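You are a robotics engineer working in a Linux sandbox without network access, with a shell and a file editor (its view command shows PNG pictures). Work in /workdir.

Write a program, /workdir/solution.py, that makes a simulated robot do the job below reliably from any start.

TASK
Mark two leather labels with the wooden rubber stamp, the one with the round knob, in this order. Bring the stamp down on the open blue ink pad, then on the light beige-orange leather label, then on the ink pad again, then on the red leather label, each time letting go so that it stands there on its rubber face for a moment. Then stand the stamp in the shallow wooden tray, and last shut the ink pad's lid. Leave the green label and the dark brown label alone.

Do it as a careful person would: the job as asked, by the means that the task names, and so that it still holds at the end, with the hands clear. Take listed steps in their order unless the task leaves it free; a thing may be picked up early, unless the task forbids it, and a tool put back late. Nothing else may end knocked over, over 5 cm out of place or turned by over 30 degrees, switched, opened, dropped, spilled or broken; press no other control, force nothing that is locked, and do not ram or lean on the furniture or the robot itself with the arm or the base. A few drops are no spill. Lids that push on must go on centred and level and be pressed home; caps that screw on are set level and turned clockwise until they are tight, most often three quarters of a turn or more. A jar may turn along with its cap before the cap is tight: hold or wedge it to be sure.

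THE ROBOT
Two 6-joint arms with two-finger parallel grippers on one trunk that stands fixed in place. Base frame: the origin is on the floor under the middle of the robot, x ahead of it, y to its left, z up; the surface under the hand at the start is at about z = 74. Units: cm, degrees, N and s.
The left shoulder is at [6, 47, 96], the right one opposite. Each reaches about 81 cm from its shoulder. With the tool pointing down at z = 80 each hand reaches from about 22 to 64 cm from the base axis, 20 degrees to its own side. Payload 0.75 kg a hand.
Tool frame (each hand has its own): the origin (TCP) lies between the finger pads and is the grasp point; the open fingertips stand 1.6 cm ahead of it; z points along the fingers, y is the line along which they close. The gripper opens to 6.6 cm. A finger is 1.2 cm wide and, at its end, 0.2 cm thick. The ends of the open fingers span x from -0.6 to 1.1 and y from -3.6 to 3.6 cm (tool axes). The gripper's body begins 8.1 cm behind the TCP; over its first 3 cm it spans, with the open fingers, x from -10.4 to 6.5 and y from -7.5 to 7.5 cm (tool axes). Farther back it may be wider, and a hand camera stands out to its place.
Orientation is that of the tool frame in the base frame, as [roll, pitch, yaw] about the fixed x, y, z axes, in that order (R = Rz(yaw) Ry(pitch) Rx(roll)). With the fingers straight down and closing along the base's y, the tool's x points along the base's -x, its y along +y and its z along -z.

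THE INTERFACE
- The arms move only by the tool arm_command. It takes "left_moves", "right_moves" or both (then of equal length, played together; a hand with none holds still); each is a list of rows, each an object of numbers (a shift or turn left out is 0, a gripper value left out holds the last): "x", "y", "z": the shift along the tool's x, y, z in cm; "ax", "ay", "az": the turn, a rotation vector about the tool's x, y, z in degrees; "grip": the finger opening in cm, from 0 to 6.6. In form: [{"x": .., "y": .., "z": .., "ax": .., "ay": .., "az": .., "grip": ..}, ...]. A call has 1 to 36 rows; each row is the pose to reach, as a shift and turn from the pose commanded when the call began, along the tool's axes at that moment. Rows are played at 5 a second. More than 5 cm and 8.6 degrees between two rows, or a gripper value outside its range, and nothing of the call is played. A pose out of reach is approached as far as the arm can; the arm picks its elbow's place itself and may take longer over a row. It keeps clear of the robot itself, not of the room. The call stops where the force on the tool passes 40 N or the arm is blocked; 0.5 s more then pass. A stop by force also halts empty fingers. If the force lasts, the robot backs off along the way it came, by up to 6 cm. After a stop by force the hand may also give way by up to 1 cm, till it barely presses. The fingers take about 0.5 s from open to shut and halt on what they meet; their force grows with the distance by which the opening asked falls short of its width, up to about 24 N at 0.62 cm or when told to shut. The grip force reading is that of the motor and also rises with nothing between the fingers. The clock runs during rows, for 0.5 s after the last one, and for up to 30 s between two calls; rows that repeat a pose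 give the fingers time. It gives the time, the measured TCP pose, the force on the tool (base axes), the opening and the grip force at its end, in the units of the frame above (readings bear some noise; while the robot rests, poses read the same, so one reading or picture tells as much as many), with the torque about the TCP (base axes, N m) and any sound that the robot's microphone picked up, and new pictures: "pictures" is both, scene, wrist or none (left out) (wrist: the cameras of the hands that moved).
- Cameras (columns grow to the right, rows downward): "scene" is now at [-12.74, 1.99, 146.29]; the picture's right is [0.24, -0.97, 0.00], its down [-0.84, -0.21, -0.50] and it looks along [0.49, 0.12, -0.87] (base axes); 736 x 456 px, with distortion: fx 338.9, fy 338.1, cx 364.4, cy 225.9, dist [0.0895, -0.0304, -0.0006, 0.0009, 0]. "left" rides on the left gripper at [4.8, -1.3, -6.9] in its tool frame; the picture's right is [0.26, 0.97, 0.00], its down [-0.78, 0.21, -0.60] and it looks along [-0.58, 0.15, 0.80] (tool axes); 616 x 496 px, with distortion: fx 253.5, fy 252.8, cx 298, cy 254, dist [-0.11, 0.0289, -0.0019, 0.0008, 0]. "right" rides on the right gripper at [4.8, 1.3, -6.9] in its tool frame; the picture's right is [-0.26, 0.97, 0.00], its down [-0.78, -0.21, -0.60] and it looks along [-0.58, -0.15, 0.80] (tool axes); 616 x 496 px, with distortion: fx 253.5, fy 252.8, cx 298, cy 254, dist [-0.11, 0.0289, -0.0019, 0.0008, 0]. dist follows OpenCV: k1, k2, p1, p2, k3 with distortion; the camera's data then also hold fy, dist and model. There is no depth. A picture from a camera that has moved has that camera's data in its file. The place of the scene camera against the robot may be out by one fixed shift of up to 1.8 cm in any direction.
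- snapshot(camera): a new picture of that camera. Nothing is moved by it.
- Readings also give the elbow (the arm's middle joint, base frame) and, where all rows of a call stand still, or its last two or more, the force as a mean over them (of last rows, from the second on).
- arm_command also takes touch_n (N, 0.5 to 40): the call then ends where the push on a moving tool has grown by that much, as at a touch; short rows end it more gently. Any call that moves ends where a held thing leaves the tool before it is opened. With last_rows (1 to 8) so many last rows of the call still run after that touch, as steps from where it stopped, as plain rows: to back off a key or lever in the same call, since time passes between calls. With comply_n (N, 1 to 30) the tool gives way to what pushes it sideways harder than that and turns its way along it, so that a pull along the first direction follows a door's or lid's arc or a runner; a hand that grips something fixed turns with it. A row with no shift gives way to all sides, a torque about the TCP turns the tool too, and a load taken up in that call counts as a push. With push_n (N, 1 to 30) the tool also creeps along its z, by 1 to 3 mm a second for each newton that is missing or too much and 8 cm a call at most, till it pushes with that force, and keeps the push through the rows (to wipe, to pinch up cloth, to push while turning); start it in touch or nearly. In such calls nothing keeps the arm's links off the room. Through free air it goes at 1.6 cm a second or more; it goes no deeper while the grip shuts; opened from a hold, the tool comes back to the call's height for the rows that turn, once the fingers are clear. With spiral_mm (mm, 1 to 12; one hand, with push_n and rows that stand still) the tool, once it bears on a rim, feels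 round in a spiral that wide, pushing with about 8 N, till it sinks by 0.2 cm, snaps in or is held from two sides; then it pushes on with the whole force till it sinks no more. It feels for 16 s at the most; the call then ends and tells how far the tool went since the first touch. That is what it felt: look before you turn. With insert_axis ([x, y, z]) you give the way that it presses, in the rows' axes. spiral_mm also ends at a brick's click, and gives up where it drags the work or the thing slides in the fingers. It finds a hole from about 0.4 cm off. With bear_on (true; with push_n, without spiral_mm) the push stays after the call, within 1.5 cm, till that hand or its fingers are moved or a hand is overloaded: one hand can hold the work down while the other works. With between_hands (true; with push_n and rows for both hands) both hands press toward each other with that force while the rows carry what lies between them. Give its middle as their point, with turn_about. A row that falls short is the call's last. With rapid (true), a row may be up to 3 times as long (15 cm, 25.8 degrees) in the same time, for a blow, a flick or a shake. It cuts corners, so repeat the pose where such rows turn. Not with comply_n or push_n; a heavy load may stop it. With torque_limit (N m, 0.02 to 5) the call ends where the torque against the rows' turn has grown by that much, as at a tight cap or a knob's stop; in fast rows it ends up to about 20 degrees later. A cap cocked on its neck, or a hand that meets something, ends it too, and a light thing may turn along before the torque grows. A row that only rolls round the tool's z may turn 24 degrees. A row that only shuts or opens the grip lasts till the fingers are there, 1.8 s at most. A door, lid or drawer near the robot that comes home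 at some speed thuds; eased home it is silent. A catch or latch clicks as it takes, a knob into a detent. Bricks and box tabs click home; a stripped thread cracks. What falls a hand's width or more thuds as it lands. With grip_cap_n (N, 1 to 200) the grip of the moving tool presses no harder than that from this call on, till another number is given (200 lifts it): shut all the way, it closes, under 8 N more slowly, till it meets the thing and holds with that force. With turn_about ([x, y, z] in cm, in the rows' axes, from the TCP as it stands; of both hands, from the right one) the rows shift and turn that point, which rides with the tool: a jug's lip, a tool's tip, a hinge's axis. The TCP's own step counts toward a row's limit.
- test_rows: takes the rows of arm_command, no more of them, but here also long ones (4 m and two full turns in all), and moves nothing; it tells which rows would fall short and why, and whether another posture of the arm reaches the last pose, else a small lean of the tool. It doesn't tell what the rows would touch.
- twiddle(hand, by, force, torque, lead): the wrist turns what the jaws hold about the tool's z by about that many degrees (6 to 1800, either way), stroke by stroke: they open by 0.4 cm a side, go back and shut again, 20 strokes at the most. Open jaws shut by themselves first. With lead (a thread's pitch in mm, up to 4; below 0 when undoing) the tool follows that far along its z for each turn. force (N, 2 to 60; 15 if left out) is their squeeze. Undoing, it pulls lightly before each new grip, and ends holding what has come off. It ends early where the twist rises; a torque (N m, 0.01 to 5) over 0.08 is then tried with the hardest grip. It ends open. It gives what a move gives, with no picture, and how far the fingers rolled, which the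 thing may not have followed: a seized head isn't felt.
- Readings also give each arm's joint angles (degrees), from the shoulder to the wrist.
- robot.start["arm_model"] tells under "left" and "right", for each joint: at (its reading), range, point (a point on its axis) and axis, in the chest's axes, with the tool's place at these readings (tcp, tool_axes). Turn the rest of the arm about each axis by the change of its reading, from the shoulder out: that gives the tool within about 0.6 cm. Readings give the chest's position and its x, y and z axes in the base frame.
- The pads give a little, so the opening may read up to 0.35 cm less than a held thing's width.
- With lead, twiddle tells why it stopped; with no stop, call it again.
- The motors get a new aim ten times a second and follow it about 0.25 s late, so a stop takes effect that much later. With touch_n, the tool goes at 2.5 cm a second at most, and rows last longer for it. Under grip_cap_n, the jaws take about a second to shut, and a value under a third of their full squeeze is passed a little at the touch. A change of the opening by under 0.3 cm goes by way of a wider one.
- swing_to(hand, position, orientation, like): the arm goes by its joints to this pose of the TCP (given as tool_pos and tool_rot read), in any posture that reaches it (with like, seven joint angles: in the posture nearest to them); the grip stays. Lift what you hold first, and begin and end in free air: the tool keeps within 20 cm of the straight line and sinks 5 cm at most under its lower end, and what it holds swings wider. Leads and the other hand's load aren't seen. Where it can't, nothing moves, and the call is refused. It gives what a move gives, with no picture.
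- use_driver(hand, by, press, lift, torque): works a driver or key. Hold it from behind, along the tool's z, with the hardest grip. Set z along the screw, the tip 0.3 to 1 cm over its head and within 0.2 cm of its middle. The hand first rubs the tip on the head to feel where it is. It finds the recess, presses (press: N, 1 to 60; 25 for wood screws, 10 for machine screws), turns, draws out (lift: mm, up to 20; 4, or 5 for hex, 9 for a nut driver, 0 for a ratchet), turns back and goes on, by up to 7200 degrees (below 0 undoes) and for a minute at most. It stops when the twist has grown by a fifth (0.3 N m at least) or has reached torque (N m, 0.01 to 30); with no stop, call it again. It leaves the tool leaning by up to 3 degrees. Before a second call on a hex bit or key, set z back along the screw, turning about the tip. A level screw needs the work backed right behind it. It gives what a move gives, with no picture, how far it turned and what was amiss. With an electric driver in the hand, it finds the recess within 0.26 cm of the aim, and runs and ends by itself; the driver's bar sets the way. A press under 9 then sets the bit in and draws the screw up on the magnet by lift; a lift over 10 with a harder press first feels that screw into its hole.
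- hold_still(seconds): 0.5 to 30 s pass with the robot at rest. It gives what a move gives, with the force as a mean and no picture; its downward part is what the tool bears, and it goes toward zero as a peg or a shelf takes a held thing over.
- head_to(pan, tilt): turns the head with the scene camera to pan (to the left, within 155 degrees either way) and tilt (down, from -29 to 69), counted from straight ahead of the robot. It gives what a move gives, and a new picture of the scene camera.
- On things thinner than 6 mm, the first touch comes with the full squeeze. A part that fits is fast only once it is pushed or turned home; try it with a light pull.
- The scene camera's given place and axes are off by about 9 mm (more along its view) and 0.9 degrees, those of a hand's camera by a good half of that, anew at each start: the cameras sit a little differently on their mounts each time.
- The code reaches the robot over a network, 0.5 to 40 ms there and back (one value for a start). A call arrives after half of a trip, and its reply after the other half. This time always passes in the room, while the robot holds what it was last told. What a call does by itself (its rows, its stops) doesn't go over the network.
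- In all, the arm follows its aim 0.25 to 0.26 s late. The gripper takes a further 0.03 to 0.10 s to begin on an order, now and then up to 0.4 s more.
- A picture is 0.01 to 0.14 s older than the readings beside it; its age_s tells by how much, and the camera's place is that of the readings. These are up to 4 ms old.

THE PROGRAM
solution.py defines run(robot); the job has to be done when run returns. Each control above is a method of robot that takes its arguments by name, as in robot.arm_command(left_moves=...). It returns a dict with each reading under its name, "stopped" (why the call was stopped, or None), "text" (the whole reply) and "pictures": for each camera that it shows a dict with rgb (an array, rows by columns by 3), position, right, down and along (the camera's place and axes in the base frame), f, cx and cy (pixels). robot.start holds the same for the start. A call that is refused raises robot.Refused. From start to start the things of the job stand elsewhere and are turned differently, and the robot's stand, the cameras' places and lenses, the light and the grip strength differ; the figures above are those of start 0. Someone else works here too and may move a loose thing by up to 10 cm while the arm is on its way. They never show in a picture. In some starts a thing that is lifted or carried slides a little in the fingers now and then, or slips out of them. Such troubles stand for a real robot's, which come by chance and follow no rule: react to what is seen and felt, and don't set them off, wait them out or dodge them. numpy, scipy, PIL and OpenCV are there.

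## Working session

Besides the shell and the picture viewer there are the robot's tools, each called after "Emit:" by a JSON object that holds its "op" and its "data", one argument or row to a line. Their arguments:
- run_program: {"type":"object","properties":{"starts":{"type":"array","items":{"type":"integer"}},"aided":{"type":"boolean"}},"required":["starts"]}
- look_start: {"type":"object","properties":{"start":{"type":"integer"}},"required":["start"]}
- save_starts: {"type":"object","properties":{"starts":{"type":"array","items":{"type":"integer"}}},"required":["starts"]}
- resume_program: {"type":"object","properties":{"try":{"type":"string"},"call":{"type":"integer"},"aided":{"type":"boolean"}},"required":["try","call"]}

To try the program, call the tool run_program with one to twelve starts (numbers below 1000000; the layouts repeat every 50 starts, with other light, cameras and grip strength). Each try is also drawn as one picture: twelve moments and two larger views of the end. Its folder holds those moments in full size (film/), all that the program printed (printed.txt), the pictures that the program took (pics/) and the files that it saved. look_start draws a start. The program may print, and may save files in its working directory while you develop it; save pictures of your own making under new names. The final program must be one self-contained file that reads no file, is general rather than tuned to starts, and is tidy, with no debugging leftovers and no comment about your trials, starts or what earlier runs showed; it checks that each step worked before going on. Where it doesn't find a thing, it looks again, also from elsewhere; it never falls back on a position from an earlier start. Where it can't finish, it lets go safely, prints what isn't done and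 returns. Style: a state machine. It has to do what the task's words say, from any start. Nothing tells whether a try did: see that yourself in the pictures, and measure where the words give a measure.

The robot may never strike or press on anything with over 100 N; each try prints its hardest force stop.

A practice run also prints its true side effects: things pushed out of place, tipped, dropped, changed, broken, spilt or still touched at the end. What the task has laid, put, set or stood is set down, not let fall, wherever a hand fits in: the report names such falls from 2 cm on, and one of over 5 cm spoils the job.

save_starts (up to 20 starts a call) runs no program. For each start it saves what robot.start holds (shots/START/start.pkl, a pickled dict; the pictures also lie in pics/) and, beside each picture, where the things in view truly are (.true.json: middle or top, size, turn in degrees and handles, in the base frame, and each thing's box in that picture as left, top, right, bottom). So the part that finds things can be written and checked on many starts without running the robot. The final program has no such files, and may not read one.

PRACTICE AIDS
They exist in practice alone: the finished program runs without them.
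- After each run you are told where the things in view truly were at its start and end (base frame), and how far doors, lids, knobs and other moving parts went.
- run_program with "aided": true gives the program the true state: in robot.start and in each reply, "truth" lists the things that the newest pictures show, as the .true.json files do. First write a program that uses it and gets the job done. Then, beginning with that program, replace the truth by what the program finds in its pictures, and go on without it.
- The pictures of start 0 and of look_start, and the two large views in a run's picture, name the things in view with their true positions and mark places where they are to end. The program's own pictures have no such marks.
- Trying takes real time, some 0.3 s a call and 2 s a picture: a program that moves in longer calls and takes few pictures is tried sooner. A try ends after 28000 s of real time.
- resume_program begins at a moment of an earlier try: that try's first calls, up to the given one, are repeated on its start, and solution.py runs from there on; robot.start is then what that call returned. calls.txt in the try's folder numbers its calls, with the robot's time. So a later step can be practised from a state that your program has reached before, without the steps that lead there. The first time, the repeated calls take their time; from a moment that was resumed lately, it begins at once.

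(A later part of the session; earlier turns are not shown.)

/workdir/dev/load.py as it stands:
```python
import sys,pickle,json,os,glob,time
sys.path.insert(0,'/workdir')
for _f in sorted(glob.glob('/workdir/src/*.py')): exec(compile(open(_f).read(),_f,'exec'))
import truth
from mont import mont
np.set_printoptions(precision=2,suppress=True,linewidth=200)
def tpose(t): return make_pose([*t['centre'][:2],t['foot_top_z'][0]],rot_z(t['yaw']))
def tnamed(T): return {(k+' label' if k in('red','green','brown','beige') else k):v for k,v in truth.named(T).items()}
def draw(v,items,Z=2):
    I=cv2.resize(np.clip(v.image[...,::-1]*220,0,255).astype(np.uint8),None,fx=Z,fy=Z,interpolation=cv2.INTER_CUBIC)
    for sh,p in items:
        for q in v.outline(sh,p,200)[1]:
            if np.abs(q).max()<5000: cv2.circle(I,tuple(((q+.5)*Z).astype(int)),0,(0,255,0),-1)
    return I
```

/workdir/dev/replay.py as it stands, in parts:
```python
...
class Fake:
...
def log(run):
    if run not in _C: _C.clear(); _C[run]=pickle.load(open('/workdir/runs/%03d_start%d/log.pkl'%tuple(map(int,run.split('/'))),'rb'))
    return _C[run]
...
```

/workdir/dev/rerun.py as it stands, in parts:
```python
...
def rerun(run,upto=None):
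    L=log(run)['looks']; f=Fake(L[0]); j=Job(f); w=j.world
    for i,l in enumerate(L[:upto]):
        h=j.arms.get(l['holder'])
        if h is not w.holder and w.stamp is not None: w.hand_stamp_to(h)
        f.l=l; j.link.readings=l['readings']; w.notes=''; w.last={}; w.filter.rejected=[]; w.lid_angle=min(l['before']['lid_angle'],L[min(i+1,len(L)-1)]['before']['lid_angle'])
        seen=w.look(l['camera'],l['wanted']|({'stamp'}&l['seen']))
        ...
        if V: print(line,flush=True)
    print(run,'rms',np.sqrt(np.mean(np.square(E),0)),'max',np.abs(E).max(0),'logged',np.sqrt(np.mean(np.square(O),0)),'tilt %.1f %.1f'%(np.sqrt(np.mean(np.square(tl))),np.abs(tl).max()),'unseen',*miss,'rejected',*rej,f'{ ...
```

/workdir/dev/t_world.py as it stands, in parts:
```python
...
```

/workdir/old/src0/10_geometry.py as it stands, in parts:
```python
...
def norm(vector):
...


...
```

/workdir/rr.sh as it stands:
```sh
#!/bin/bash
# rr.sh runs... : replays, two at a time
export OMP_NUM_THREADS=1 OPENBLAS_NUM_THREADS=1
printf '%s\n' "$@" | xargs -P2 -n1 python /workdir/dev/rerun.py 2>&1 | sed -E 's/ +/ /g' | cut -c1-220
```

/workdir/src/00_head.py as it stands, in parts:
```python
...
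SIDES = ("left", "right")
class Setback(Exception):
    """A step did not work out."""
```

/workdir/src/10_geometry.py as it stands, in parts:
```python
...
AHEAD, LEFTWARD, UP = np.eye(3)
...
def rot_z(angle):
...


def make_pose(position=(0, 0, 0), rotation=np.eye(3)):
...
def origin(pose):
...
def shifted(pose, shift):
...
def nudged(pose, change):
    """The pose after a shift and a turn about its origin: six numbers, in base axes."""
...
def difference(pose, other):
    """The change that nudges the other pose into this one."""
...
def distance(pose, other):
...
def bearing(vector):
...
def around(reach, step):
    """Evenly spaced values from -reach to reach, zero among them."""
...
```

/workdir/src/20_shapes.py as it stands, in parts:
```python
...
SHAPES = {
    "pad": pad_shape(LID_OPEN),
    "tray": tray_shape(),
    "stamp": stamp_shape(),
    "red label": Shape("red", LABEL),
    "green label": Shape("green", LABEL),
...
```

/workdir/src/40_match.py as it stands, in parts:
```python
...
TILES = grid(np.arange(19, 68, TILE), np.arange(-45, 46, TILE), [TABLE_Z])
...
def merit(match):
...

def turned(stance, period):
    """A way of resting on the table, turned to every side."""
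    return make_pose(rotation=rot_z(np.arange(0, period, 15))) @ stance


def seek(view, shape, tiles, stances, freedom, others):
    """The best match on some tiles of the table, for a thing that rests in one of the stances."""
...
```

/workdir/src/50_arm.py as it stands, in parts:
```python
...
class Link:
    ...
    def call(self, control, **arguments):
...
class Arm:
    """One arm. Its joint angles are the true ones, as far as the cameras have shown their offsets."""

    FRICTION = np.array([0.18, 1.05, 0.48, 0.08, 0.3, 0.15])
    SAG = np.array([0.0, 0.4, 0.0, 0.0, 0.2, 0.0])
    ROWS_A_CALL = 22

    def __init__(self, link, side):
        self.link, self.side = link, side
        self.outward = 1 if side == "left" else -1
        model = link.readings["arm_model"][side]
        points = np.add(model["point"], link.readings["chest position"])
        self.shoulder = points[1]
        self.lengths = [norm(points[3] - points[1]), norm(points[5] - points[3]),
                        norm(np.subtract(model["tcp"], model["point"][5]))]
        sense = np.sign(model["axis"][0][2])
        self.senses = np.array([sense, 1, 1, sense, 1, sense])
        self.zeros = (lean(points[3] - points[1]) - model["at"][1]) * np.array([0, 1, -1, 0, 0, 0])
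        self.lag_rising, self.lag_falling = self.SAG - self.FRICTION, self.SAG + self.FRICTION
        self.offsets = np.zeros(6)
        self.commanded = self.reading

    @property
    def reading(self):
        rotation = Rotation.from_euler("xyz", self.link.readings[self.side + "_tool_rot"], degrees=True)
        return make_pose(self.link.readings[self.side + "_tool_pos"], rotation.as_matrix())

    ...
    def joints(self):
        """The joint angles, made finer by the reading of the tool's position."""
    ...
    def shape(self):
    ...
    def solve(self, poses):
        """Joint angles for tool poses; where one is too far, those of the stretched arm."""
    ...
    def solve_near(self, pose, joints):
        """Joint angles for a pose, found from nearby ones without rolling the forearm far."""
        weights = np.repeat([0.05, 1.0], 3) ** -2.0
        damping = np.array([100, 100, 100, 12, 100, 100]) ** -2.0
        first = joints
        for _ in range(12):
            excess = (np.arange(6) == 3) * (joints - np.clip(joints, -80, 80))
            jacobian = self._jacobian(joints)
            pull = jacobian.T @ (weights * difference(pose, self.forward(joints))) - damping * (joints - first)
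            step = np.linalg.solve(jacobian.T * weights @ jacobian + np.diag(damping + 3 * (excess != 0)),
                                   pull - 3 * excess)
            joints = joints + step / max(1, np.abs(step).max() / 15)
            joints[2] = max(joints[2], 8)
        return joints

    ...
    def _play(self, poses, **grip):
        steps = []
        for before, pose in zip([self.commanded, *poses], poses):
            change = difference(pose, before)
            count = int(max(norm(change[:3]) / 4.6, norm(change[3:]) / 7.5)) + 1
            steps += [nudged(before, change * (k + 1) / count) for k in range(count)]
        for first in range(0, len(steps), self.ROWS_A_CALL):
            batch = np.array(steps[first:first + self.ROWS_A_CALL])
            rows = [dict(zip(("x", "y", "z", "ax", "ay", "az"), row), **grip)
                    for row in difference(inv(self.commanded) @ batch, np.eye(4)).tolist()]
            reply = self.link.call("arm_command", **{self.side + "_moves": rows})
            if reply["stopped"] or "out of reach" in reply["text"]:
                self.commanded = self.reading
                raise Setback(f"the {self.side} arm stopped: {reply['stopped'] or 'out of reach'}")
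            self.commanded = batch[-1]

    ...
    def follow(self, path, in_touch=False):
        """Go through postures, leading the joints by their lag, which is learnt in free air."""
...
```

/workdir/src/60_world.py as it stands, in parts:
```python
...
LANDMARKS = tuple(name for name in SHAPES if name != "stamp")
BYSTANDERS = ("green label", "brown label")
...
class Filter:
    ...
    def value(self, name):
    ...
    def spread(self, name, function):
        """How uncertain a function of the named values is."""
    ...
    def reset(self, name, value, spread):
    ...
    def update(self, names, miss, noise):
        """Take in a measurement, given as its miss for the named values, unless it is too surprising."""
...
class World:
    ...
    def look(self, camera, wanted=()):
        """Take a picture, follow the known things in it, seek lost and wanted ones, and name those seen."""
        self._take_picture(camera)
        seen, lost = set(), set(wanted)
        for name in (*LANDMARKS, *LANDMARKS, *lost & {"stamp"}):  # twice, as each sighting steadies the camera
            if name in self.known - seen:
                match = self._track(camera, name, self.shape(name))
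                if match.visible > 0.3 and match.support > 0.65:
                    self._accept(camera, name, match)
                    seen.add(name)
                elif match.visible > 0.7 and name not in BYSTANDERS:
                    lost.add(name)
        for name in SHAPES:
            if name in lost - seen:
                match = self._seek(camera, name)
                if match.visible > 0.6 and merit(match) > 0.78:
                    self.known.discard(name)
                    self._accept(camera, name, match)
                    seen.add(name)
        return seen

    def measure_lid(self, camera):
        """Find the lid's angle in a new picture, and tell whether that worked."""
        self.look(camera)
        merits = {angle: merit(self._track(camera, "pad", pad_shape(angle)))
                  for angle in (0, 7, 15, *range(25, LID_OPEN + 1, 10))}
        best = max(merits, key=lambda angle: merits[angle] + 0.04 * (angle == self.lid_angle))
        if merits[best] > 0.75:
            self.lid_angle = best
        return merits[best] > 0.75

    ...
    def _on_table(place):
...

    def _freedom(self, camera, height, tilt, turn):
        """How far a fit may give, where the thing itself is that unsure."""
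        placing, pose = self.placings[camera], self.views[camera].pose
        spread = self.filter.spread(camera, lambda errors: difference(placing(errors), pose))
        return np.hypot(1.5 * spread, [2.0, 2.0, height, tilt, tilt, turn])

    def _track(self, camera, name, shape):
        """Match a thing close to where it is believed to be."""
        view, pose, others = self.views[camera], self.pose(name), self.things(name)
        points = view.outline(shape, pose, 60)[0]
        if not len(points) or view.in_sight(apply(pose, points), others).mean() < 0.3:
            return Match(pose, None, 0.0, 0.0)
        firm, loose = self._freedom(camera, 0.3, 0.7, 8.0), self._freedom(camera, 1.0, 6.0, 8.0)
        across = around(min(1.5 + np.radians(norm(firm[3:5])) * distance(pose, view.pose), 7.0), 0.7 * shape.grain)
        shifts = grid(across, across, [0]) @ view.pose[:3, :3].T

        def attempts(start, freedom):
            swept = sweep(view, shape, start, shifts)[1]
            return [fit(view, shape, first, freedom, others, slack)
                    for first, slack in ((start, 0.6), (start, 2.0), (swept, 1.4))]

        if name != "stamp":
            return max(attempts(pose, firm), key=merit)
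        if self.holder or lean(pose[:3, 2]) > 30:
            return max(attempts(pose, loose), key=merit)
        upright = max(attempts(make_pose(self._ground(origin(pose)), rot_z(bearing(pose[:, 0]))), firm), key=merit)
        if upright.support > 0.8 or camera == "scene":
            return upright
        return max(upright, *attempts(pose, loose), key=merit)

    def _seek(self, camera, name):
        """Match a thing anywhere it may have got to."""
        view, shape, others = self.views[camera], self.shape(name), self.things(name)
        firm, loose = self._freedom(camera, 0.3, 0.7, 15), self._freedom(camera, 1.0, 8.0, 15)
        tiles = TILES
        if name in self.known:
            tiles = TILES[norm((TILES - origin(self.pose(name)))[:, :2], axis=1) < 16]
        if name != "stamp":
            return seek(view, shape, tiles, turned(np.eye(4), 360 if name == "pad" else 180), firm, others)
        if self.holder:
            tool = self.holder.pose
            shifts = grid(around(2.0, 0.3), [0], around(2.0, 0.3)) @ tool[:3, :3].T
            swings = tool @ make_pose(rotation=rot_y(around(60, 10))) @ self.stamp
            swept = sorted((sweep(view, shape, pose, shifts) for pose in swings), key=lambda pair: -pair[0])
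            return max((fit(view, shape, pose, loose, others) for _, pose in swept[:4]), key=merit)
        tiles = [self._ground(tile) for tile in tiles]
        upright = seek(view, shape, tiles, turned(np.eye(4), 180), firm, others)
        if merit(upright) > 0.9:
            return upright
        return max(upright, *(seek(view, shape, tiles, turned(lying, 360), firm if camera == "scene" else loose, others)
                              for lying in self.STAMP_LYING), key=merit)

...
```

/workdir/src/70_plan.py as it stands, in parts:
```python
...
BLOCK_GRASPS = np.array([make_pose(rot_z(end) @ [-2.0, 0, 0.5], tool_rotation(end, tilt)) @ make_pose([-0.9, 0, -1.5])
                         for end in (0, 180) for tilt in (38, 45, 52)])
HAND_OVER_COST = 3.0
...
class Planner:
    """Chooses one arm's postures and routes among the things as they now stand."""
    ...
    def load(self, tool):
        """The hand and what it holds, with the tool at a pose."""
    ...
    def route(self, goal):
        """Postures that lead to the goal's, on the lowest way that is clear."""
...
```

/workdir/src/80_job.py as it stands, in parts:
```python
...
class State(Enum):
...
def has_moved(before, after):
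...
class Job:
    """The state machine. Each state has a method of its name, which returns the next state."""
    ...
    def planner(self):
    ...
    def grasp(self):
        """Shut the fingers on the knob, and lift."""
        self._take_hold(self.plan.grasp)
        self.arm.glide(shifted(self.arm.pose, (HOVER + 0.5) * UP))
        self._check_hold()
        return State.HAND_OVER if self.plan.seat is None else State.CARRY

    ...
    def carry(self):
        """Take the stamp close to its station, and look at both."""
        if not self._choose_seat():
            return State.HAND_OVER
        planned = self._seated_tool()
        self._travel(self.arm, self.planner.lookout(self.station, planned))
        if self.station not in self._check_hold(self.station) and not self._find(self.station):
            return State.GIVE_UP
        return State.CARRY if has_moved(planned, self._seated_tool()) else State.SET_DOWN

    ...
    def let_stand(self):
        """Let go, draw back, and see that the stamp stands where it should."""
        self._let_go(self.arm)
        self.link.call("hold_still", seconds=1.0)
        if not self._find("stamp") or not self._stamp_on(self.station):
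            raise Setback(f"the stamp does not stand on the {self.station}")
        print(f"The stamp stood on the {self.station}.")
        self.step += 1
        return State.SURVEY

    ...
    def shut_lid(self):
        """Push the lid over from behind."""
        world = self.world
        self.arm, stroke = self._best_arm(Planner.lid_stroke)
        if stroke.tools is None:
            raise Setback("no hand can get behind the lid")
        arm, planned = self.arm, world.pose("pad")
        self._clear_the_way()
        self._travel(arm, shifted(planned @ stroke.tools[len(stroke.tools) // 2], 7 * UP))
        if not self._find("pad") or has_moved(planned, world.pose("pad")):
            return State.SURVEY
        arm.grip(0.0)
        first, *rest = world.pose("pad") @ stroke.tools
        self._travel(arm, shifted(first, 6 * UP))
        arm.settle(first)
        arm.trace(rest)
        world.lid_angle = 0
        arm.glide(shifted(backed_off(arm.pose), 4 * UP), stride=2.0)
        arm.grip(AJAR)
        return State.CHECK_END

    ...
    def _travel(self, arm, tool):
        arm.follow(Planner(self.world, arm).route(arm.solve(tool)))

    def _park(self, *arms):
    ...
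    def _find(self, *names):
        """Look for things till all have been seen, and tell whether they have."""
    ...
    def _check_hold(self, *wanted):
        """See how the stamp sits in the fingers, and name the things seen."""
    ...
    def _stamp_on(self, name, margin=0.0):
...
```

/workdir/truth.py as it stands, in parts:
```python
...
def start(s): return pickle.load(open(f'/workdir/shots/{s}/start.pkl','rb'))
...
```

View /workdir/view/a.png

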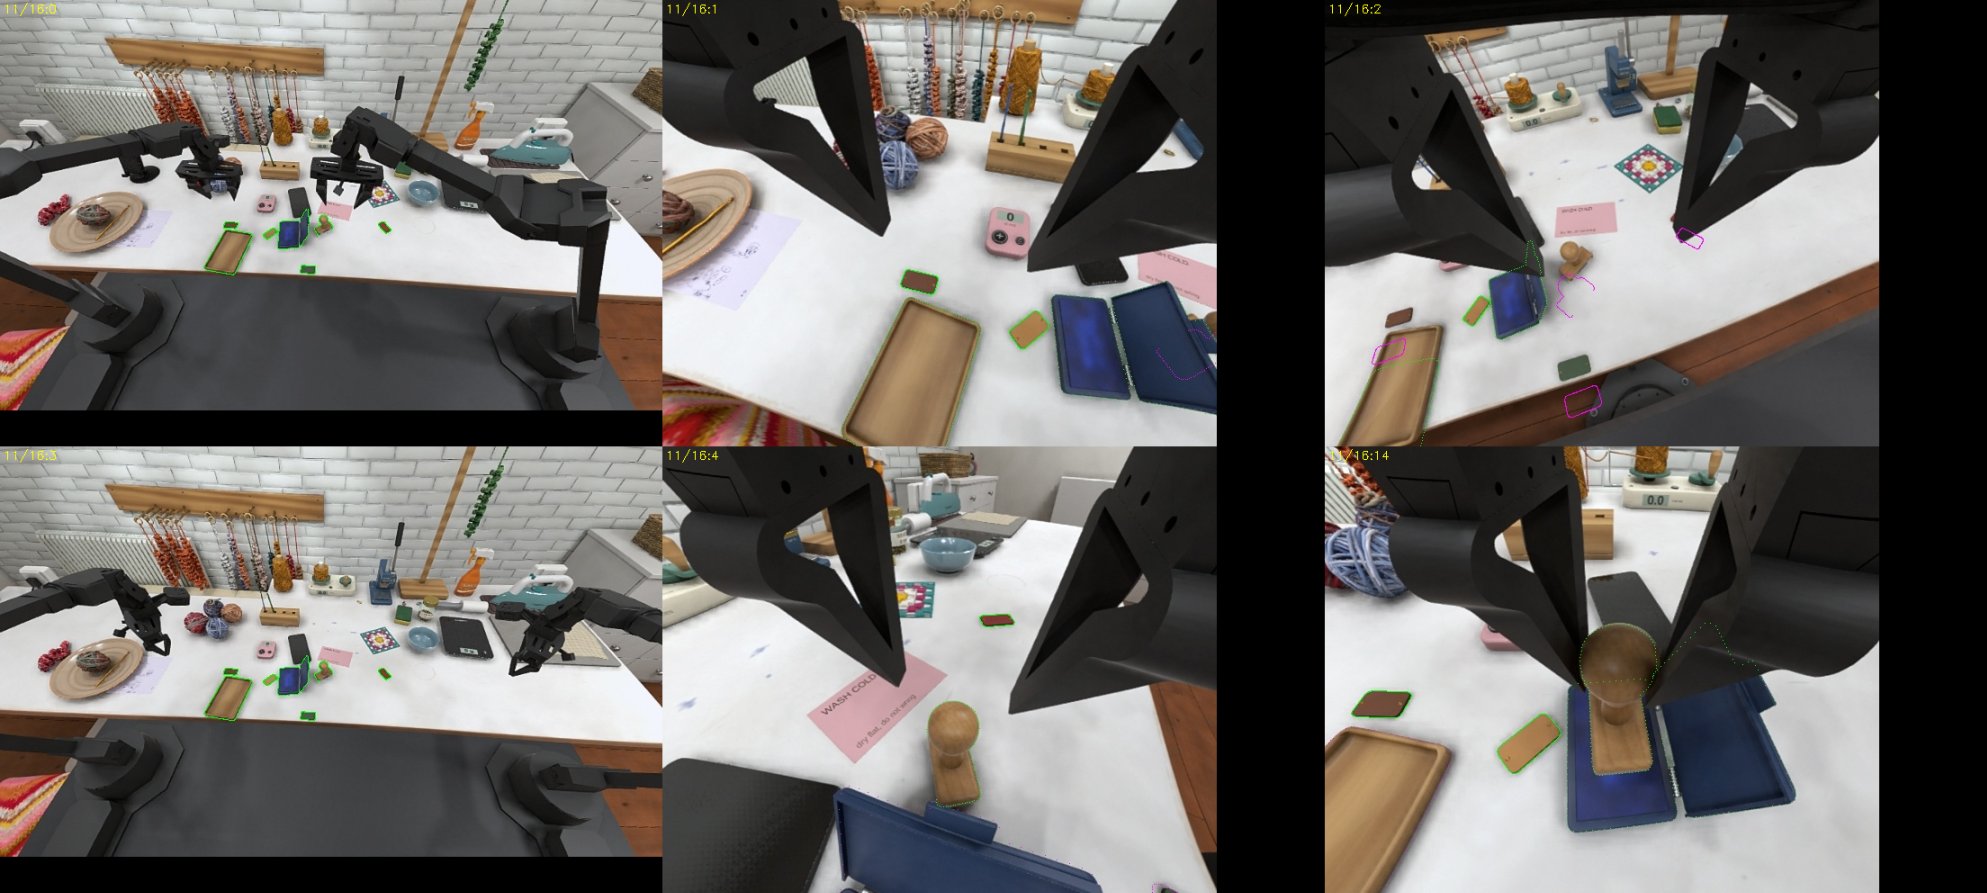

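```bash
cd /workdir && export OMP_NUM_THREADS=1 OPENBLAS_NUM_THREADS=1 && python - <<'E'
from dev.ed import *
cut('60','        seen, lost = set(), set(wanted)','    def measure_lid','''        seen = set()
        for name in LANDMARKS:  # the plain sightings go first, as they steady the camera
            if name in self.known and is_plain(match := self._track(camera, name, self.shape(name))):
                self._accept(camera, name, match)
                seen.add(name)
        rest = (self.known - {"stamp"}).union(wanted) - seen
        return seen | {name for name in SHAPES if name in rest and self._spot(camera, name, name in wanted)}

''')
cut('60','    def _freedom','    def _track','''    def _unsteadiness(self, camera):
        """How uncertain the shift and turn of a camera's newest view are."""
        placing, pose = self.placings[camera], self.views[camera].pose
        return self.filter.spread(camera, lambda errors: difference(placing(errors), pose))

    def _freedom(self, camera, height, tilt, turn):
        """How far a fit may give, where the thing itself is that unsure."""
        return np.hypot(1.5 * self._unsteadiness(camera), [2.0, 2.0, height, tilt, tilt, turn])

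    def _spot(self, camera, name, wanted):
        """Tell whether a thing is seen; one that is wanted, or plainly gone from its place, is sought."""
        if name in self.known:
            match = self._track(camera, name, self.shape(name))
            if match.visible > 0.3 and match.support > 0.65 and self._accept(camera, name, match):
                return True
            wanted = wanted or (match.visible > 0.7 and name not in BYSTANDERS)
        return wanted and is_plain(match := self._seek(camera, name)) and self._accept(camera, name, match)

''')
sub('60','''        across = around(min(1.5 + np.radians(norm(firm[3:5])) * distance(pose, view.pose), 7.0), 0.7 * shape.grain)''',
'''        across = around(min(1.0 + 0.025 * norm(firm[3:5]) * distance(pose, view.pose), 9.0), 0.7 * shape.grain)''')
sub('60','''        tiles = TILES
        if name in self.known:
            tiles = TILES[norm((TILES - origin(self.pose(name)))[:, :2], axis=1) < 16]
        if name != "stamp":
            return seek(view, shape, tiles, turned(np.eye(4), 360 if name == "pad" else 180), firm, others)
''','''        tiles, stance = TILES, np.eye(4)
        if name in self.known:
            tiles = TILES[norm((TILES - origin(self.pose(name)))[:, :2], axis=1) < 16]
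            stance = make_pose(rotation=rot_z(bearing(self.pose(name)[:, 0])))
        if name != "stamp":
            return seek(view, shape, tiles, turned(stance, 360 if name == "pad" else 180), firm, others)
''')
cut('60','''        upright = seek(view, shape, tiles, turned(np.eye(4), 180)''',None,'''        upright = seek(view, shape, tiles, turned(stance, 180), firm, others)
        if merit(upright) > 0.9:
            return upright
        lying = max((seek(view, shape, tiles, turned(lying, 360), firm if camera == "scene" else loose, others)
                     for lying in self.STAMP_LYING), key=merit)
        return lying if merit(lying) > merit(upright) + 0.1 else upright

    def _accept(self, camera, name, match):
        """Take in a sighting, and tell whether it was believed; only a plain one may be a surprise."""
        view, placing = self.views[camera], self.placings[camera]
        if name == "stamp":
            self.stamp = inv(self.holder.pose) @ match.pose if self.holder else match.pose
        else:
            def miss(values):
                return difference(match.pose, view.pose @ inv(placing(values[3:])) @ self._on_table(values[:3]))

            sighting = (name, camera), miss, match.covariance
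            if not is_plain(match):
                if norm(self._unsteadiness(camera)[3:]) > 2.5 or not self.filter.update(*sighting):
                    return False
            elif name not in self.known or not self.filter.update(*sighting):
                self.filter.reset(name, [*origin(match.pose)[:2], bearing(match.pose[:, 0])], [5, 5, 20])
                self.filter.update(*sighting)
            view.pose = placing(self.filter.value(camera))
            for arm in self.arms.values():
                arm.offsets = self.filter.value(arm.side)[6:]
        self.known.add(name)
        return True


''')
sub('40','''def turned(stance, period):
    """A way of resting on the table, turned to every side."""
    return make_pose(rotation=rot_z(np.arange(0, period, 15))) @ stance''','''def is_plain(match):
    return match.visible > 0.6 and merit(match) > 0.78


def turned(stance, period):
    """A way of resting on the table, turned to every side."""
    return make_pose(rotation=rot_z(np.arange(-period / 2, period / 2, 15))) @ stance''')
sub('dev/rerun.py',"f'{time.time()-t0:.0f}s'","f'{time.time()-t0:.0f}s',*([w.filter.value(h)[6:].round(1) for h in SIDES] if '-e' in sys.argv else [])")
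E
sed -i 's/rerun.py 2/rerun.py $X 2/; s/c1-220/c1-260/' rr.sh; X=-e ./rr.sh 11/2 11/5 11/6 11/7 11/9 11/14 11/16 11/17 9/1 9/3 9/4
```

```text
11/2 rms [0.05 0.09 0.09] max [0.15 0.31 0.17] logged [0.06 0.08 0.06] tilt 0.8 3.0 unseen rejected 16s [-0. -0. 0.1 -0.8 -0.2 -2.4] [-0.6 -0.3 0.3 0.6 1.2 2.1]
11/5 rms [0.05 0.08 0.08] max [0.16 0.31 0.24] logged [0.06 0.09 0.09] tilt 0.7 1.8 unseen 4st 5st 42pa rejected 21s [ 0.9 -0.3 -0.1 0. 3.7 4.5] [ 0.6 0.1 0. 0.2 -0.5 3.1]
11/6 rms [0.08 0.19 0.07] max [0.18 0.85 0.22] logged [0.08 0.13 0.06] tilt 1.2 2.9 unseen rejected 18s [-1.3 -0.1 0. 3.4 1. 1.2] [-0.9 0.1 -0.1 1.9 2.6 1.6]
11/7 rms [0.05 0.05 0.09] max [0.13 0.14 0.2 ] logged [0.06 0.06 0.08] tilt 0.5 1.2 unseen 39pa rejected 16s [ 0.7 0.1 -0.4 0.2 1.8 -1.7] [ 0. -0.7 0.8 1.8 -1. -0.9]
11/9 rms [0.06 0.1 0.1 ] max [0.16 0.31 0.23] logged [0.06 0.09 0.1 ] tilt 0.5 0.8 unseen rejected 32pad 34pad 18s [-0.9 0.3 -0.1 5. 1.5 1.7] [ 1.1 0.4 0. -1. -2.8 -1.1]
11/14 rms [0.09 0.13 0.08] max [0.34 0.53 0.19] logged [0.07 0.07 0.08] tilt 0.6 1.3 unseen 50st rejected 18s [-0.3 -0.2 0.3 0.2 0.3 -2. ] [-0.9 0.1 0.1 0.7 2.2 -5.4]
11/17 rms [0.05 0.14 0.1 ] max [0.12 0.33 0.19] logged [0.06 0.15 0.09] tilt 0.7 1.3 unseen 39pa rejected 18s [ 0.3 -0.2 -0.1 -1.7 -1.6 0. ] [ 0.3 0.4 -0.4 -2.8 0.6 -1.9]
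11/16 rms [0.1 0.21 0.11] max [0.36 0.6 0.22] logged [0.4 0.42 0.18] tilt 0.7 2.1 unseen 70tr 78st rejected 33gre 29s [ 0.3 -0.1 -0.2 1.1 -1.4 1. ] [-1.1 -0.5 0.3 3.5 -4. 1.4]
9/1 rms [0.04 0.05 0.09] max [0.08 0.14 0.21] logged [0.04 0.07 0.1 ] tilt 0.4 0.8 unseen 0tr 1tr 2tr 3tr 41pa rejected 20s [-0.6 -0.2 0.2 0.1 -1.6 -1.6] [-0.6 -0.1 0.1 0. 1. 0.3]
9/3 rms [0.04 0.04 0.06] max [0.11 0.08 0.13] logged [0.04 0.04 0.06] tilt 0.4 0.7 unseen 39pa rejected 17s [-0.6 -0. 0.1 0.7 -1.8 -1.7] [-0.4 0.1 0.2 -1.2 1.1 -0.9]
9/4 rms [0.05 0.07 0.09] max [0.11 0.18 0.21] logged [0.08 0.1 0.1 ] tilt 0.4 0.8 unseen 37tr 39tr 41tr 43tr 45tr 47tr 49tr 51tr 53tr 55tr 57tr 59tr 61tr rejected 32s [-0.1 0.1 -0.5 -0.7 -1. 0.1] [-0. 0.1 0.3 -1.4 -0.1 1.3]
```

```bash
cd /workdir && export OMP_NUM_THREADS=1 OPENBLAS_NUM_THREADS=1 && (python dev/rerun.py -v 11/6 > /tmp/a.txt & python dev/rerun.py -v 11/16 > /tmp/b.txt; wait); sed -n 38,49p /tmp/a.txt | sed -E 's/ +/ /g'; sed -n '16,20p;33,42p;56,63p;72,78p' /tmp/b.txt | sed -E 's/ +/ /g'; grep -A14 "look 16 " runs/011_start16/trace.txt | cut -c1-170 | sed -E 's/ +/ /g'
```

```text
37 left pa10/78 gr10/100 st8/97 d [-0.06 -0.06 -0.13] lean 1.2/1
38 left pa7/85 re3/0 gr10/100 pa7/85 st8/85 re3/0 d [-0.09 -0.09 -0.08] lean 2.6/1
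39 left pa8/85 gr10/100 st8/94 d [-0.09 -0.05 -0.02] lean 3.2/2
40 left pa9/76 re3/56 gr10/100 pa9/76 st9/91 re3/57 d [ 0.01 -0.05 -0.05] lean 3.9/2
41 left pa10/80 re4/77 gr10/100 st9/94 re4/77 d [-0.08 0.04 -0.03] lean 3.6/2
42 left pa10/77 re4/86 gr10/100 pa10/77 st9/95 re4/87 d [-0.09 0.04 -0.01] lean 3.9/2
43 left pa10/75 re4/85 gr10/100 pa10/75 st9/94 re4/85 d [-0.05 0.08 -0. ] lean 3.8/2
44 left tr6/90 br10/100 be10/100 tr6/91 st9/95 d [0.04 0.17 0.01] lean 4.8/7
45 left tr3/82 gr7/91 be4/100 tr4/73 st8/84 be5/100 d [ 0.12 -0.18 -0.03] lean 4.1/7
46 left tr3/84 tr3/84 st8/84 d [-0.02 -0.12 -0.05] lean 8.2/8
47 left pa6/85 tr5/95 gr10/100 br6/100 be10/100 pa6/85 tr5/92 st9/91 br6/100 d [ 0.06 -0.12 -0.08] lean 0.2/0
48 right pa5/77 tr9/97 br9/100 be10/100 pa5/77 
15 left pa6/92 gr10/98 be10/100 st7/98 d [ 0.01 -0.06 -0.17] lean 1.6/3
16 left pa4/87 gr9/100 pa4/87 st7/99 d [ 0.11 -0.09 -0.17] lean 3.4/4
17 left pa4/86 gr5/100 pa4/86 st7/95 gr5/100 d [ 0.13 -0.13 -0.15] lean 3.3/4
18 left pa6/92 re5/92 gr10/100 br3/100 st10/99 re5/92 be3/100 d [ 0.05 -0.04 -0.16] lean 0.1/0
19 left pa6/94 re10/100 gr8/100 st10/99 d [ 0.07 -0.07 -0.22] lean 0.2/0
32 right pa4/67 tr4/75 re7/100 gr10/99 pa3/71 tr5/63 st7/96 d [ 0.02 0.24 -0.09] lean 0.5/1
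33 right pa3/75 tr3/68 gr10/98 pa3/75 tr3/68 st7/82 ['gre'] d [-0.22 0.39 -0.06] lean 1.0/1
34 right pa3/81 gr10/99 pa3/83 st7/93 d [-0.37 0.24 -0.03] lean 1.5/1
35 right pa3/56 tr5/86 gr10/98 pa3/55 tr5/86 st9/89 d [-0.42 0.23 -0.04] lean 1.4/1
36 right pa7/91 re10/100 st9/72 d [0.03 0.02 0.05] lean 2.8/4
37 right pa5/92 re8/96 pa5/90 st9/73 d [-0.02 0.05 0.12] lean 4.9/7
38 right pa4/91 re5/44 pa4/91 st9/74 re6/49 d [0.02 0.06 0.07] lean 5.7/7
39 right pa6/88 re4/77 pa6/88 st10/77 re4/84 d [ 0.04 0.12 -0.02] lean 0.2/0
40 right pa9/78 re4/67 pa9/78 st10/99 re3/70 d [ 0.07 0.14 -0.13] lean 0.2/0
41 right st10/99 re4/0 d [-0.02 -0.56 -0.11] lean 0.1/0
55 right pa5/67 tr6/72 re6/100 gr10/99 pa5/67 tr6/70 st8/90 d [-0.37 -0.4 -0.04] lean 1.5/1
56 right pa4/86 tr3/65 gr10/92 pa4/91 tr3/65 st7/96 d [-0.4 -0.17 -0.01] lean 0.6/1
57 right pa3/79 tr7/88 gr10/97 pa3/78 st9/92 d [-0.29 -0.21 -0.06] lean 0.5/1
58 right pa7/88 re10/100 pa7/90 st9/76 d [-0.07 -0.19 -0.01] lean 3.8/4
59 right pa4/87 re6/93 pa4/87 st9/79 re6/91 d [-0.08 -0.22 -0. ] lean 2.5/3
60 right pa4/93 re3/71 pa4/93 st9/76 re3/71 d [-0.05 -0.2 0.03] lean 5.0/5
61 right pa5/90 re4/84 pa5/90 st10/86 re4/89 d [-0.13 -0.24 0. ] lean 0.1/0
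62 right pa6/89 re4/59 pa6/89 st10/100 d [-0.36 -0.17 -0.12] lean 0.3/0
71 left tr8/71 br10/100 tr8/70 
72 scene pa9/96 tr6/76 re10/100 gr10/100 br5/100 be7/71 tr6/77 br5/100 be7/71 
73 left tr6/72 br7/100 tr6/73 st10/95 d [-0.01 0.01 -0.06] lean 0.6/1
74 left tr5/79 br6/100 tr4/76 st9/98 d [ 0.05 0.02 -0.06] lean 0.1/0
75 left tr9/72 br10/100 tr9/75 st10/91 d [ 0.02 0.11 -0.07] lean 0.1/0
76 left pa10/79 re10/100 gr10/98 be4/100 be4/100 
77 left pa10/100 re10/100 gr8/100 be9/100 
 look 16 c50 left pa4/87 gr9/100 st8/87 err [-1.3 0.1 -0.1 1.2 -1.3 0.4] knob [-0.45 0.1 0.35] lean 0.4 z 75.58 | true [37.8, 23.2, 79.9] tilt 4 d [ 0.51 -0.91 -0.
 move c51 left n1 to [38. 23. 81.5] miss [ 0.06 0.08 -0.03] 0.3 dq [ 0.1 0.1 -0. 0.1 0. -0.3] F [-10.3, 5.8, 3.3]
 move c52 left n2 to [38. 22.9 81.1] miss [ 0.04 -0.03 0.06] 0.3 dq [-0.1 -0.1 0.1 0.1 -0.3 -0.1] F [2.4, -1.4, 5.6]
 move c53 left n1 to [37.9 23. 80.6] miss [-0.05 0.02 -0.02] 0.3 dq [-0. 0. 0. 0.1 0.1 0.2] F [-6.6, 3.8, 4.2]
 move c54 left n1 to [38. 22.9 80.5] miss [ 0.13 -0.07 0.14] 0.5 dq [-0. -0.2 -0. 0.1 -0.3 -0. ] F [1.8, -1.4, 10.2]
 move c55 left n1 to [38.1 22.8 80.5] miss [ 0.16 -0.1 0.44] 0.6 dq [-0. -0.6 -0.1 0.1 0.1 -0.1] F [-1.6, 1.2, 14.5]
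 look 17 c57 left pa4/86 gr5/100 st8/88 err [-1.2 0.1 -0.2 1.1 -1.3 0.4] knob [-0.39 0.09 0.26] lean 0.6 z 74.15 | true [37.9, 23.2, 78.4] tilt 4 d [ 0.45 -0.82 -0.
 on beige label True [-0.19 -0.01 0.15] yaw -0 lean 0.6 | TRUE [-0.2 0.2] foot 74.3 yaw -1.0 tilt 4
LET_STAND step 1 c57 t61.6 left q [-36. 34. 100. -2. 42. 31.] w 2.72
 move c60 left n7 to [38. 23. 87.1] miss [ 0.07 -0.11 0.07] 0.1 dq [-0.1 0.1 -0.4 0.1 0.3 -0.1] F [0.2, -1.2, -9.1]
 look 18 c62 left pa6/92 re5/92 gr10/100 st10/87 err [-1.2 0.1 -0.2 1.1 -1.4 0.4] knob [-0.1 0.63 6.89] lean 0.2 z 74.19 | true [38.6, 23.3, 78.2] tilt 0 d [ 0.28 
 on beige label True [-0.29 -0.62 0.19] yaw -5 lean 0.2 | TRUE [0.5 0.3] foot 74.3 yaw -6.0 tilt 0
SURVEY step 2 c62 t67.7 left q [-36. 26. 97. -2. 53. 30.] w 5.04
APPROACH step 2 c62 t67.7 left q [-36. 26. 97. -2. 53. 30.] w 5.04
 move c63 left n1 to [38.8 22.8 86.7] miss [-0.09 0.01 -0.13] 0.3 dq [ 0. -0.1 0.5 -0.2 -0.6 -0.1] F [-11.5, 7.7, 1.2]
```

```bash
cd /workdir && export OMP_NUM_THREADS=1 OPENBLAS_NUM_THREADS=1 && cat > dev/t_sing.py <<'E'
exec(open('/workdir/dev/replay.py').read())
for run in sys.argv[1:]:
    G=log(run); j=Job(Fake(G['looks'][0])); cmd={s:j.arms[s].reading for s in SIDES}
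    for i,(c,k,r) in enumerate(G['calls']):
        j.link.readings={**j.link.readings,**r}
        if c!='arm_command': continue
        s=[s for s in SIDES if s+'_moves' in k][0]; rows=np.array([[x[q] for q in('x','y','z','ax','ay','az')] for x in k[s+'_moves']])
        P=cmd[s]@nudged(np.eye(4),rows); Q=j.arms[s].solve(np.array([cmd[s],*P])); bad='out of reach' in r['text']
        if (np.sign(Q[:,4])!=np.sign(Q[0,4])).any() or bad:
            m=np.abs(Q[:,4]).argmin(); print(run,i+1,s,'BAD' if bad else '','row',m,'of',len(rows),'pitch',Q[max(m-1,0):m+2,4].round(1),'roll',Q[max(m-1,0):m+2,3].round(0))
        cmd[s]=j.arms[s].reading if bad or r['stopped'] else P[-1]
E
python dev/t_sing.py 11/2 11/5 11/6 11/14 11/16 10/0 10/27 10/33; grep -A3 "!! 102" runs/011_start16/trace.txt | cut -c1-300
```

```text
11/2 121 right  row 7 of 13 pitch [ 8.6  2.5 -3.7] roll [27. 33. 38.]
11/2 147 right  row 5 of 17 pitch [-9.  -2.7  3.6] roll [-43. -37. -40.]
11/6 137 left  row 11 of 22 pitch [ 8.4  2.  -4.3] roll [41. 45. 50.]
11/6 164 left  row 13 of 22 pitch [-2.6  0.6  3.8] roll [66. 68. 63.]
11/6 167 left  row 21 of 22 pitch [ 4.9 -1.5 -7.9] roll [60. 63. 64.]
11/6 182 left  row 10 of 22 pitch [-8.4 -2.2  4.1] roll [41. 38. 34.]
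11/16 102 right BAD row 12 of 17 pitch [ 8.9  2.7 -3.4] roll [-27. -31. -29.]
11/16 113 right  row 12 of 17 pitch [ 8.9  2.6 -3.7] roll [-27. -29. -32.]
11/16 149 right  row 6 of 22 pitch [-5.2  1.1  7.3] roll [-5. -7. -8.]
11/16 199 right  row 12 of 17 pitch [ 9.1  2.9 -3.3] roll [-29. -31. -33.]
11/16 255 right  row 4 of 16 pitch [-3.7  2.6  9. ] roll [-37. -35. -32.]
10/0 134 left  row 17 of 17 pitch [ 47.1 -45.4] roll [-85.  90.]
10/0 148 left  row 19 of 22 pitch [ 2.2 -1.1 -4.4] roll [-7. -4.  4.]
10/0 173 left  row 7 of 19 pitch [-9.2 -3.   3.1] roll [44. 40. 37.]
10/0 193 left BAD row 0 of 11 pitch [92.  95.4] roll [-5. -5.]
10/27 132 left  row 11 of 21 pitch [ 9.1  2.7 -3.7] roll [48. 52. 58.]
10/27 161 left  row 12 of 21 pitch [-5.2  0.9  6.9] roll [46. 40. 36.]
10/33 124 right  row 9 of 15 pitch [ 2.6 -2.3 -7.2] roll [28. 38. 43.]
10/33 150 right  row 4 of 16 pitch [-8.6 -2.3  4.1] roll [-38. -34. -33.]
10/33 168 left  row 18 of 22 pitch [ 1.8 -0.1 -2.1] roll [-20. -31. -23.]
10/33 185 left  row 3 of 15 pitch [-5.5  0.5  6.5] roll [-10.  -3.  -6.]
10/33 206 left BAD row 0 of 8 pitch [81.9 87.8] roll [6. 7.]
     !! 102 right hand out of reach, approached as far as the arm can: row 13 (row 13: the arm can't take that pose from this posture; short by 1.8 cm and 3.0 degrees)
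  SETBACK the right arm stopped: out of reach
RECOVER step 3 c102 t115.7 right q [ 33.  18. 124. -16.  -3. -11.] w 5.03
    move c106 right n7 to [ 37.1 -26.1  90.9] miss [-0.28  0.04 -0.4 ] 0.6 dq [ 0.   0.3  0.7  4.  -1.  -4.2] F [9.8, 8.8, -7.4]
```

```bash
cd /workdir && grep -B3 -A2 "!! 193" runs/010_start0/trace.txt | cut -c1-260;  grep -B3 -A2 "!! 206" runs/010_start33/trace.txt | cut -c1-260; cat dev/t_plan.py
```

```text
SURVEY step 4 c190 t225.9 left q [-41.  58.  23.  -4.  93.  34.] w 4.98
  look 51 c191 left pa10/99 re9/100 gr9/100 S:st0/0 err [-0.2 -0.1  0.2 -0.1 -0.9  2. ]
  look 52 c192 scene pa10/98 tr10/92 re10/100 gr10/100 br10/97 be10/100 S:st8/75 err [-0.2  1.   2.3 -0.3 -0.5  0.3]
     !! 193 left hand out of reach, approached as far as the arm can: row 7 (row 7: joint 5 at its end (1 is at the shoulder); short by 0.7 cm and 3.0 degrees)
    move c194 left n16 to [33.  46.  98.7] miss [ 0.05 -0.02  0.71] 0.9 dq [ 0.1 -0.9 -0.5 -0.2  0.5  0.2] F [12.0, -1.2, 2.5]
  look 53 c195 scene pa10/99 tr10/92 re10/100 gr10/100 br10/100 be10/100 S:st8/80 err [-0.3  1.   2.3 -0.3 -0.5  0.3]
SURVEY step 4 c203 t244.3 left q [-56.  45.  46.   7.  82. -48.] w 4.99
  look 53 c204 left pa10/100 tr5/94 re10/100 br9/99 be10/100 S:st4/87 err [-0.  -0.1  0.2  0.4  0.1 -0.7]
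  look 54 c205 scene pa10/96 tr10/93 re10/100 gr10/96 br10/100 be10/100 S:st6/60 err [-0.7  0.4  1.4  0.2  0.1  0. ]
     !! 206 left hand out of reach, approached as far as the arm can: row 8 (row 8: joint 5 at its end (1 is at the shoulder); short by 0.6 cm and 2.0 degrees)
    move c207 left n18 to [32.7 45.8 98.2] miss [-0.28 -0.24  0.24] 1.3 dq [ 0.2 -1.2  0.6 -1.  -0.2  0.9] F [12.5, -0.2, 4.1]
  look 55 c208 scene pa10/96 tr10/93 re10/100 gr10/98 br10/100 be10/100 S:st10/53 err [-0.7  0.4  1.4  0.2  0.2  0. ]
exec(open('/workdir/dev/load.py').read())
P=pickle.load(open('dev/places.pkl','rb'))
def setup(s):
    j=Job(type('R',(),dict(start=P[s]['start']))); w=j.world
    for k,p in P[s]['poses'].items():
        if k=='stamp': w.stamp=p
        else: w.filter.reset(k,[*origin(p)[:2],bearing(p[:,0])],[.1,.1,1])
        w.known.add(k)
    for h in SIDES: j.arms[h].error=P[s]['err'][h]
    return j,w
if __name__=='__main__':
  for s in map(int,sys.argv[1:]) if sys.argv[1:] else P:
    j,w=setup(s); line=f'{s:2d}'; t0=time.time()
    for st in STEPS:
        j.arm,p=j._best_arm(lambda p:p.transfer(st)); g=p.grasp
        if g is None:
            line+=f' | {st[:3]} NONE            '; w.stamp=w.pose(st)@make_pose(STATIONS[st].seat); continue
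        w.holder=j.arm; w.stamp=inv(g)
        if p.seat is None:
            m=j.planner.meeting(st); A=j.arm; j.arm=j.planner.other
            if m.seat is None: line+=' | NO MEETING'; break
            line+=f' | HO t{lean(-g[:3,2]):.0f} h{bearing(g[:,2]):.0f} c{m.cost:.0f} {origin(m.seat).round()} l{lean(m.seat[:3,2]):.0f} gap{gap([(hand_shape(AJAR),g)],extents([(hand_shape(AJAR),m.grasp)])):.1f} {A.solve(m.seat@g)[3:].round()} {j.arm.solve(m.seat@m.grasp)[3:].round()}'
            g=m.grasp; w.holder=j.arm; w.stamp=inv(g)
        seat=j.planner.delivery(st,g[None],slack=7).seat; w.holder=None; w.stamp=w.pose(st)@seat
        line+=f' | {st[:3]} {j.arm.side[0]} t{lean(-g[:3,2]):2.0f} a{wrap(bearing(seat[:,0]),180):3.0f} o{norm(origin(seat)[:2]):.0f} c{p.cost:2.0f}' if p.cost>3 else f' | {j.arm.side[0]}'
    j.arm,sk=j._best_arm(Planner.lid_stroke); sk=sk.tools
    line+=' | lid '+('NONE' if sk is None else f'{j.arm.side[0]} t{lean(-sk[0][:3,2]):.0f} x{sk[0][0,3]:.0f}')
    print(line,f'{time.time()-t0:.0f}s',flush=True)
```

```bash
cd /workdir && python - <<'E'
import truth
print(truth.start(0)['arm_model']['left']['range'], truth.start(0)['arm_model']['right']['range'])
import pickle
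G=pickle.load(open('runs/010_start0/log.pkl','rb')); print(G['calls'][192][2]['left_joint angles'])
G=pickle.load(open('runs/010_start33/log.pkl','rb')); print(G['calls'][205][2]['left_joint angles'])
E
```

```text
[[-175.0, 175.0], [-104.0, 70.0], [0.0, 0.0], [2.0, 178.0], [-175.0, 175.0], [-105.0, 126.0], [-175.0, 175.0]] [[-175.0, 175.0], [-104.0, 70.0], [0.0, 0.0], [2.0, 178.0], [-175.0, 175.0], [-105.0, 126.0], [-175.0, 175.0]]
[41.2, 61.8, 0.0, 26.4, 6.8, 124.9, -30.3]
[56.3, 51.9, 0.0, 21.2, -8.3, 126.0, 42.7]
```

```bash
cd /workdir && export OMP_NUM_THREADS=1 OPENBLAS_NUM_THREADS=1 && python - <<'E'
from dev.ed import *
sub('00','''    """A step did not work out."""
''','''    """A step did not work out."""


class FellShort(Setback):
    """An arm did not get to a pose that it was given."""
''')
sub('50','''    ROWS_A_CALL = 22
''','''    LIMITS = np.array([[-170, -60, 8, -80, -98, -168], [170, 95, 170, 80, 120, 168]])
    ROWS_A_CALL = 22
''')
sub('50','''found from nearby ones without rolling the forearm far."""''','''found from nearby ones; at a joint's limit, the tool's turn gives way."""''')
sub('50','''excess = (np.arange(6) == 3) * (joints - np.clip(joints, -80, 80))''','''excess = joints - np.clip(joints, *self.LIMITS)''')
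sub('50','''joints[2] = max(joints[2], 8)''','''joints[2] = max(joints[2], self.LIMITS[0, 2])''')
cut('50','''            if reply["stopped"] or''','''            self.commanded = batch[-1]''','''            self.commanded = self.reading
            if reply["stopped"]:
                raise Setback(f"the {self.side} arm was stopped: {reply['stopped']}")
            if "out of reach" in reply["text"]:
                raise FellShort(f"the {self.side} arm fell short")
''')
sub('80','''        arm.follow(Planner(self.world, arm).route(arm.solve(tool)))
''','''        planner, goal = Planner(self.world, arm), arm.solve(tool)
        try:
            arm.follow(planner.route(goal))
        except FellShort:  # as it may where the wrist passes through straight
            arm.follow(planner.route(goal))
''')
sub('70','for tilt in (38, 45, 52)]','for tilt in (38, 43, 48)]')
sub('80','''            self._check_hold()
            planned, earlier''','''            self._check_hold(self.station)
            planned, earlier''')
sub('80','''        self.link.call("hold_still", seconds=1.0)
        if not self._find("stamp") or not self._stamp_on(self.station):''','''        self.link.call("hold_still", seconds=1.0)
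        seen = self.world.look(self.arm.side, {"stamp", self.station})
        if self.station not in seen:  # it is under the stamp, unless it shows elsewhere
            self.world.look("scene", {self.station})
        if not self._find(*{"stamp"} - seen) or not self._stamp_on(self.station):''')
sub('80','''        first, *rest = world.pose("pad") @ stroke.tools
        self._travel(arm, shifted(first, 6 * UP))
''','''        self._travel(arm, shifted(world.pose("pad") @ stroke.tools[0], 6 * UP))
        world.look(arm.side, {"pad"})
        if has_moved(planned, world.pose("pad")):
            return State.SURVEY
        first, *rest = world.pose("pad") @ stroke.tools
''')
sub('dev/t_plan.py',"    for h in SIDES: j.arms[h].error=P[s]['err'][h]\n","")
E
cat dev/t_false.py; (python dev/t_plan.py 0 2 5 6 14 16 18 20 > /tmp/a.txt & python dev/t_plan.py 21 27 32 33 34 35 17 26 28 > /tmp/b.txt; wait); cat /tmp/a.txt /tmp/b.txt | sed -E 's/ +/ /g; s/\. / /g; s/\.\]/]/g'
```

```text
__name__='x'; exec(open('/workdir/dev/t_world.py').read())
for s in truth.starts()[int(sys.argv[1])::2]:
    j,seen=make(s); w=j.world; line=f'{s}'
    for c in CAMERAS:
        for k in ('pad','tray','stamp','red label','beige label'):
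            p=origin(w.pose(k)); tiles=TILES[norm((TILES-p)[:,:2],axis=1)>10]
            for ri,r in enumerate(w.STAMP_RESTS if k=='stamp' else [(360 if k=='pad' else 180,)]):
                fr=w._freedom(c,1,1 if c=='scene' else 8,15) if k=='stamp' else w._freedom(c,.3,.5,15)
                m=seek(w.views[c],SHAPES[k],tiles,stances(*r),fr,w.things(k))
                if m.visible>.45 and merit(m)>.6 and norm(origin(m.pose)-p)>8: line+=f' | {c} {k[:3]}{ri} v{m.visible:.2f} s{m.support:.2f} m{merit(m):.2f} {origin(m.pose).round()} {lean(m.pose[:3,2]):.0f}'
    print(line,flush=True)
 0 | l | l | l | r | HO t38 h0 c7 [28 16 77] l0 gap1.8 [ 25 36 -40] [ 74 -41 -22] | tra l t48 a 15 o1 c 9 | lid l t10 x0 2s
 2 | r | l | l | r | HO t52 h180 c9 [ 28 -16 77] l0 gap1.5 [-37 -35 15] [-49 44 80] | tra l t43 a-10 o1 c11 | lid l t0 x0 2s
 5 | r | l | l | r | tra r t52 a 0 o2 c 8 | lid r t10 x-0 2s
 6 | l | l | l | r | HO t38 h175 c8 [28 16 77] l0 gap1.6 [ 20 33 -31] [ 74 -41 -22] | tra l t48 a 15 o1 c 9 | lid r t38 x4 1s
14 | r | l | l | r | HO t38 h0 c10 [32 0 77] l0 gap1.8 [ 47 53 -100] [ -4 -17 3] | tra l t48 a 90 o0 c11 | lid l t10 x-0 2s
16 | l | l | l | HO t38 h180 c3 [32 -8 77] l0 gap1.8 [-42 58 86] [-10 -26 5] | red r t48 a 0 o0 c 6 | HO t52 h0 c10 [ 28 -16 77] l0 gap1.5 [-37 -35 15] [-49 44 80] | tra l t43 a-90 o0 c11 | lid l t0 x0 2s
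18 | r | l | l | r | HO t38 h0 c8 [28 16 77] l0 gap1.8 [ 25 36 -40] [ 74 -41 -22] | tra l t48 a 0 o0 c10 | lid l t0 x0 2s
20 | r | l | l | r | HO t38 h0 c8 [28 16 77] l0 gap1.8 [ 25 36 -39] [ 74 -41 -22] | tra l t48 a 20 o1 c10 | lid l t20 x-0 1s
21 | l | l | l | r | tra l t52 a 10 o0 c 4 | lid l t10 x0 2s
27 | r | l | l | r | HO t38 h0 c6 [28 16 77] l0 gap1.8 [ 25 36 -40] [ 74 -41 -22] | tra l t48 a 15 o1 c 7 | lid l t20 x0 1s
32 | r | l | l | r | HO t38 h0 c7 [32 12 77] l0 gap1.8 [ 38 52 -71] [ 39 -32 -16] | tra l t48 a 15 o1 c 9 | lid r t20 x0 2s
33 | r | l | l | r | HO t52 h0 c6 [ 28 -16 77] l0 gap1.1 [-37 -35 15] [-39 47 71] | tra l t38 a 0 o0 c 9 | lid l t10 x-0 2s
34 | l | l | l | r | HO t38 h0 c8 [28 16 77] l0 gap1.8 [ 25 36 -39] [ 74 -41 -22] | tra l t48 a-15 o1 c 9 | lid l t0 x0 1s
35 | l | l | l | r | HO t52 h0 c8 [ 28 -16 77] l0 gap1.5 [-37 -35 15] [-49 44 80] | tra l t43 a 20 o1 c 9 | lid l t10 x-0 2s
17 | r | l | l | r | tra r t52 a-55 o1 c 7 | lid r t10 x0 2s
26 | pad r t10 a -5 o0 c11 | l | l | r | tra r t52 a 20 o1 c 3 | lid l t10 x-0 2s
28 | r | l | l | r | tra r t52 a 0 o2 c 7 | lid l t10 x-0 2s
```

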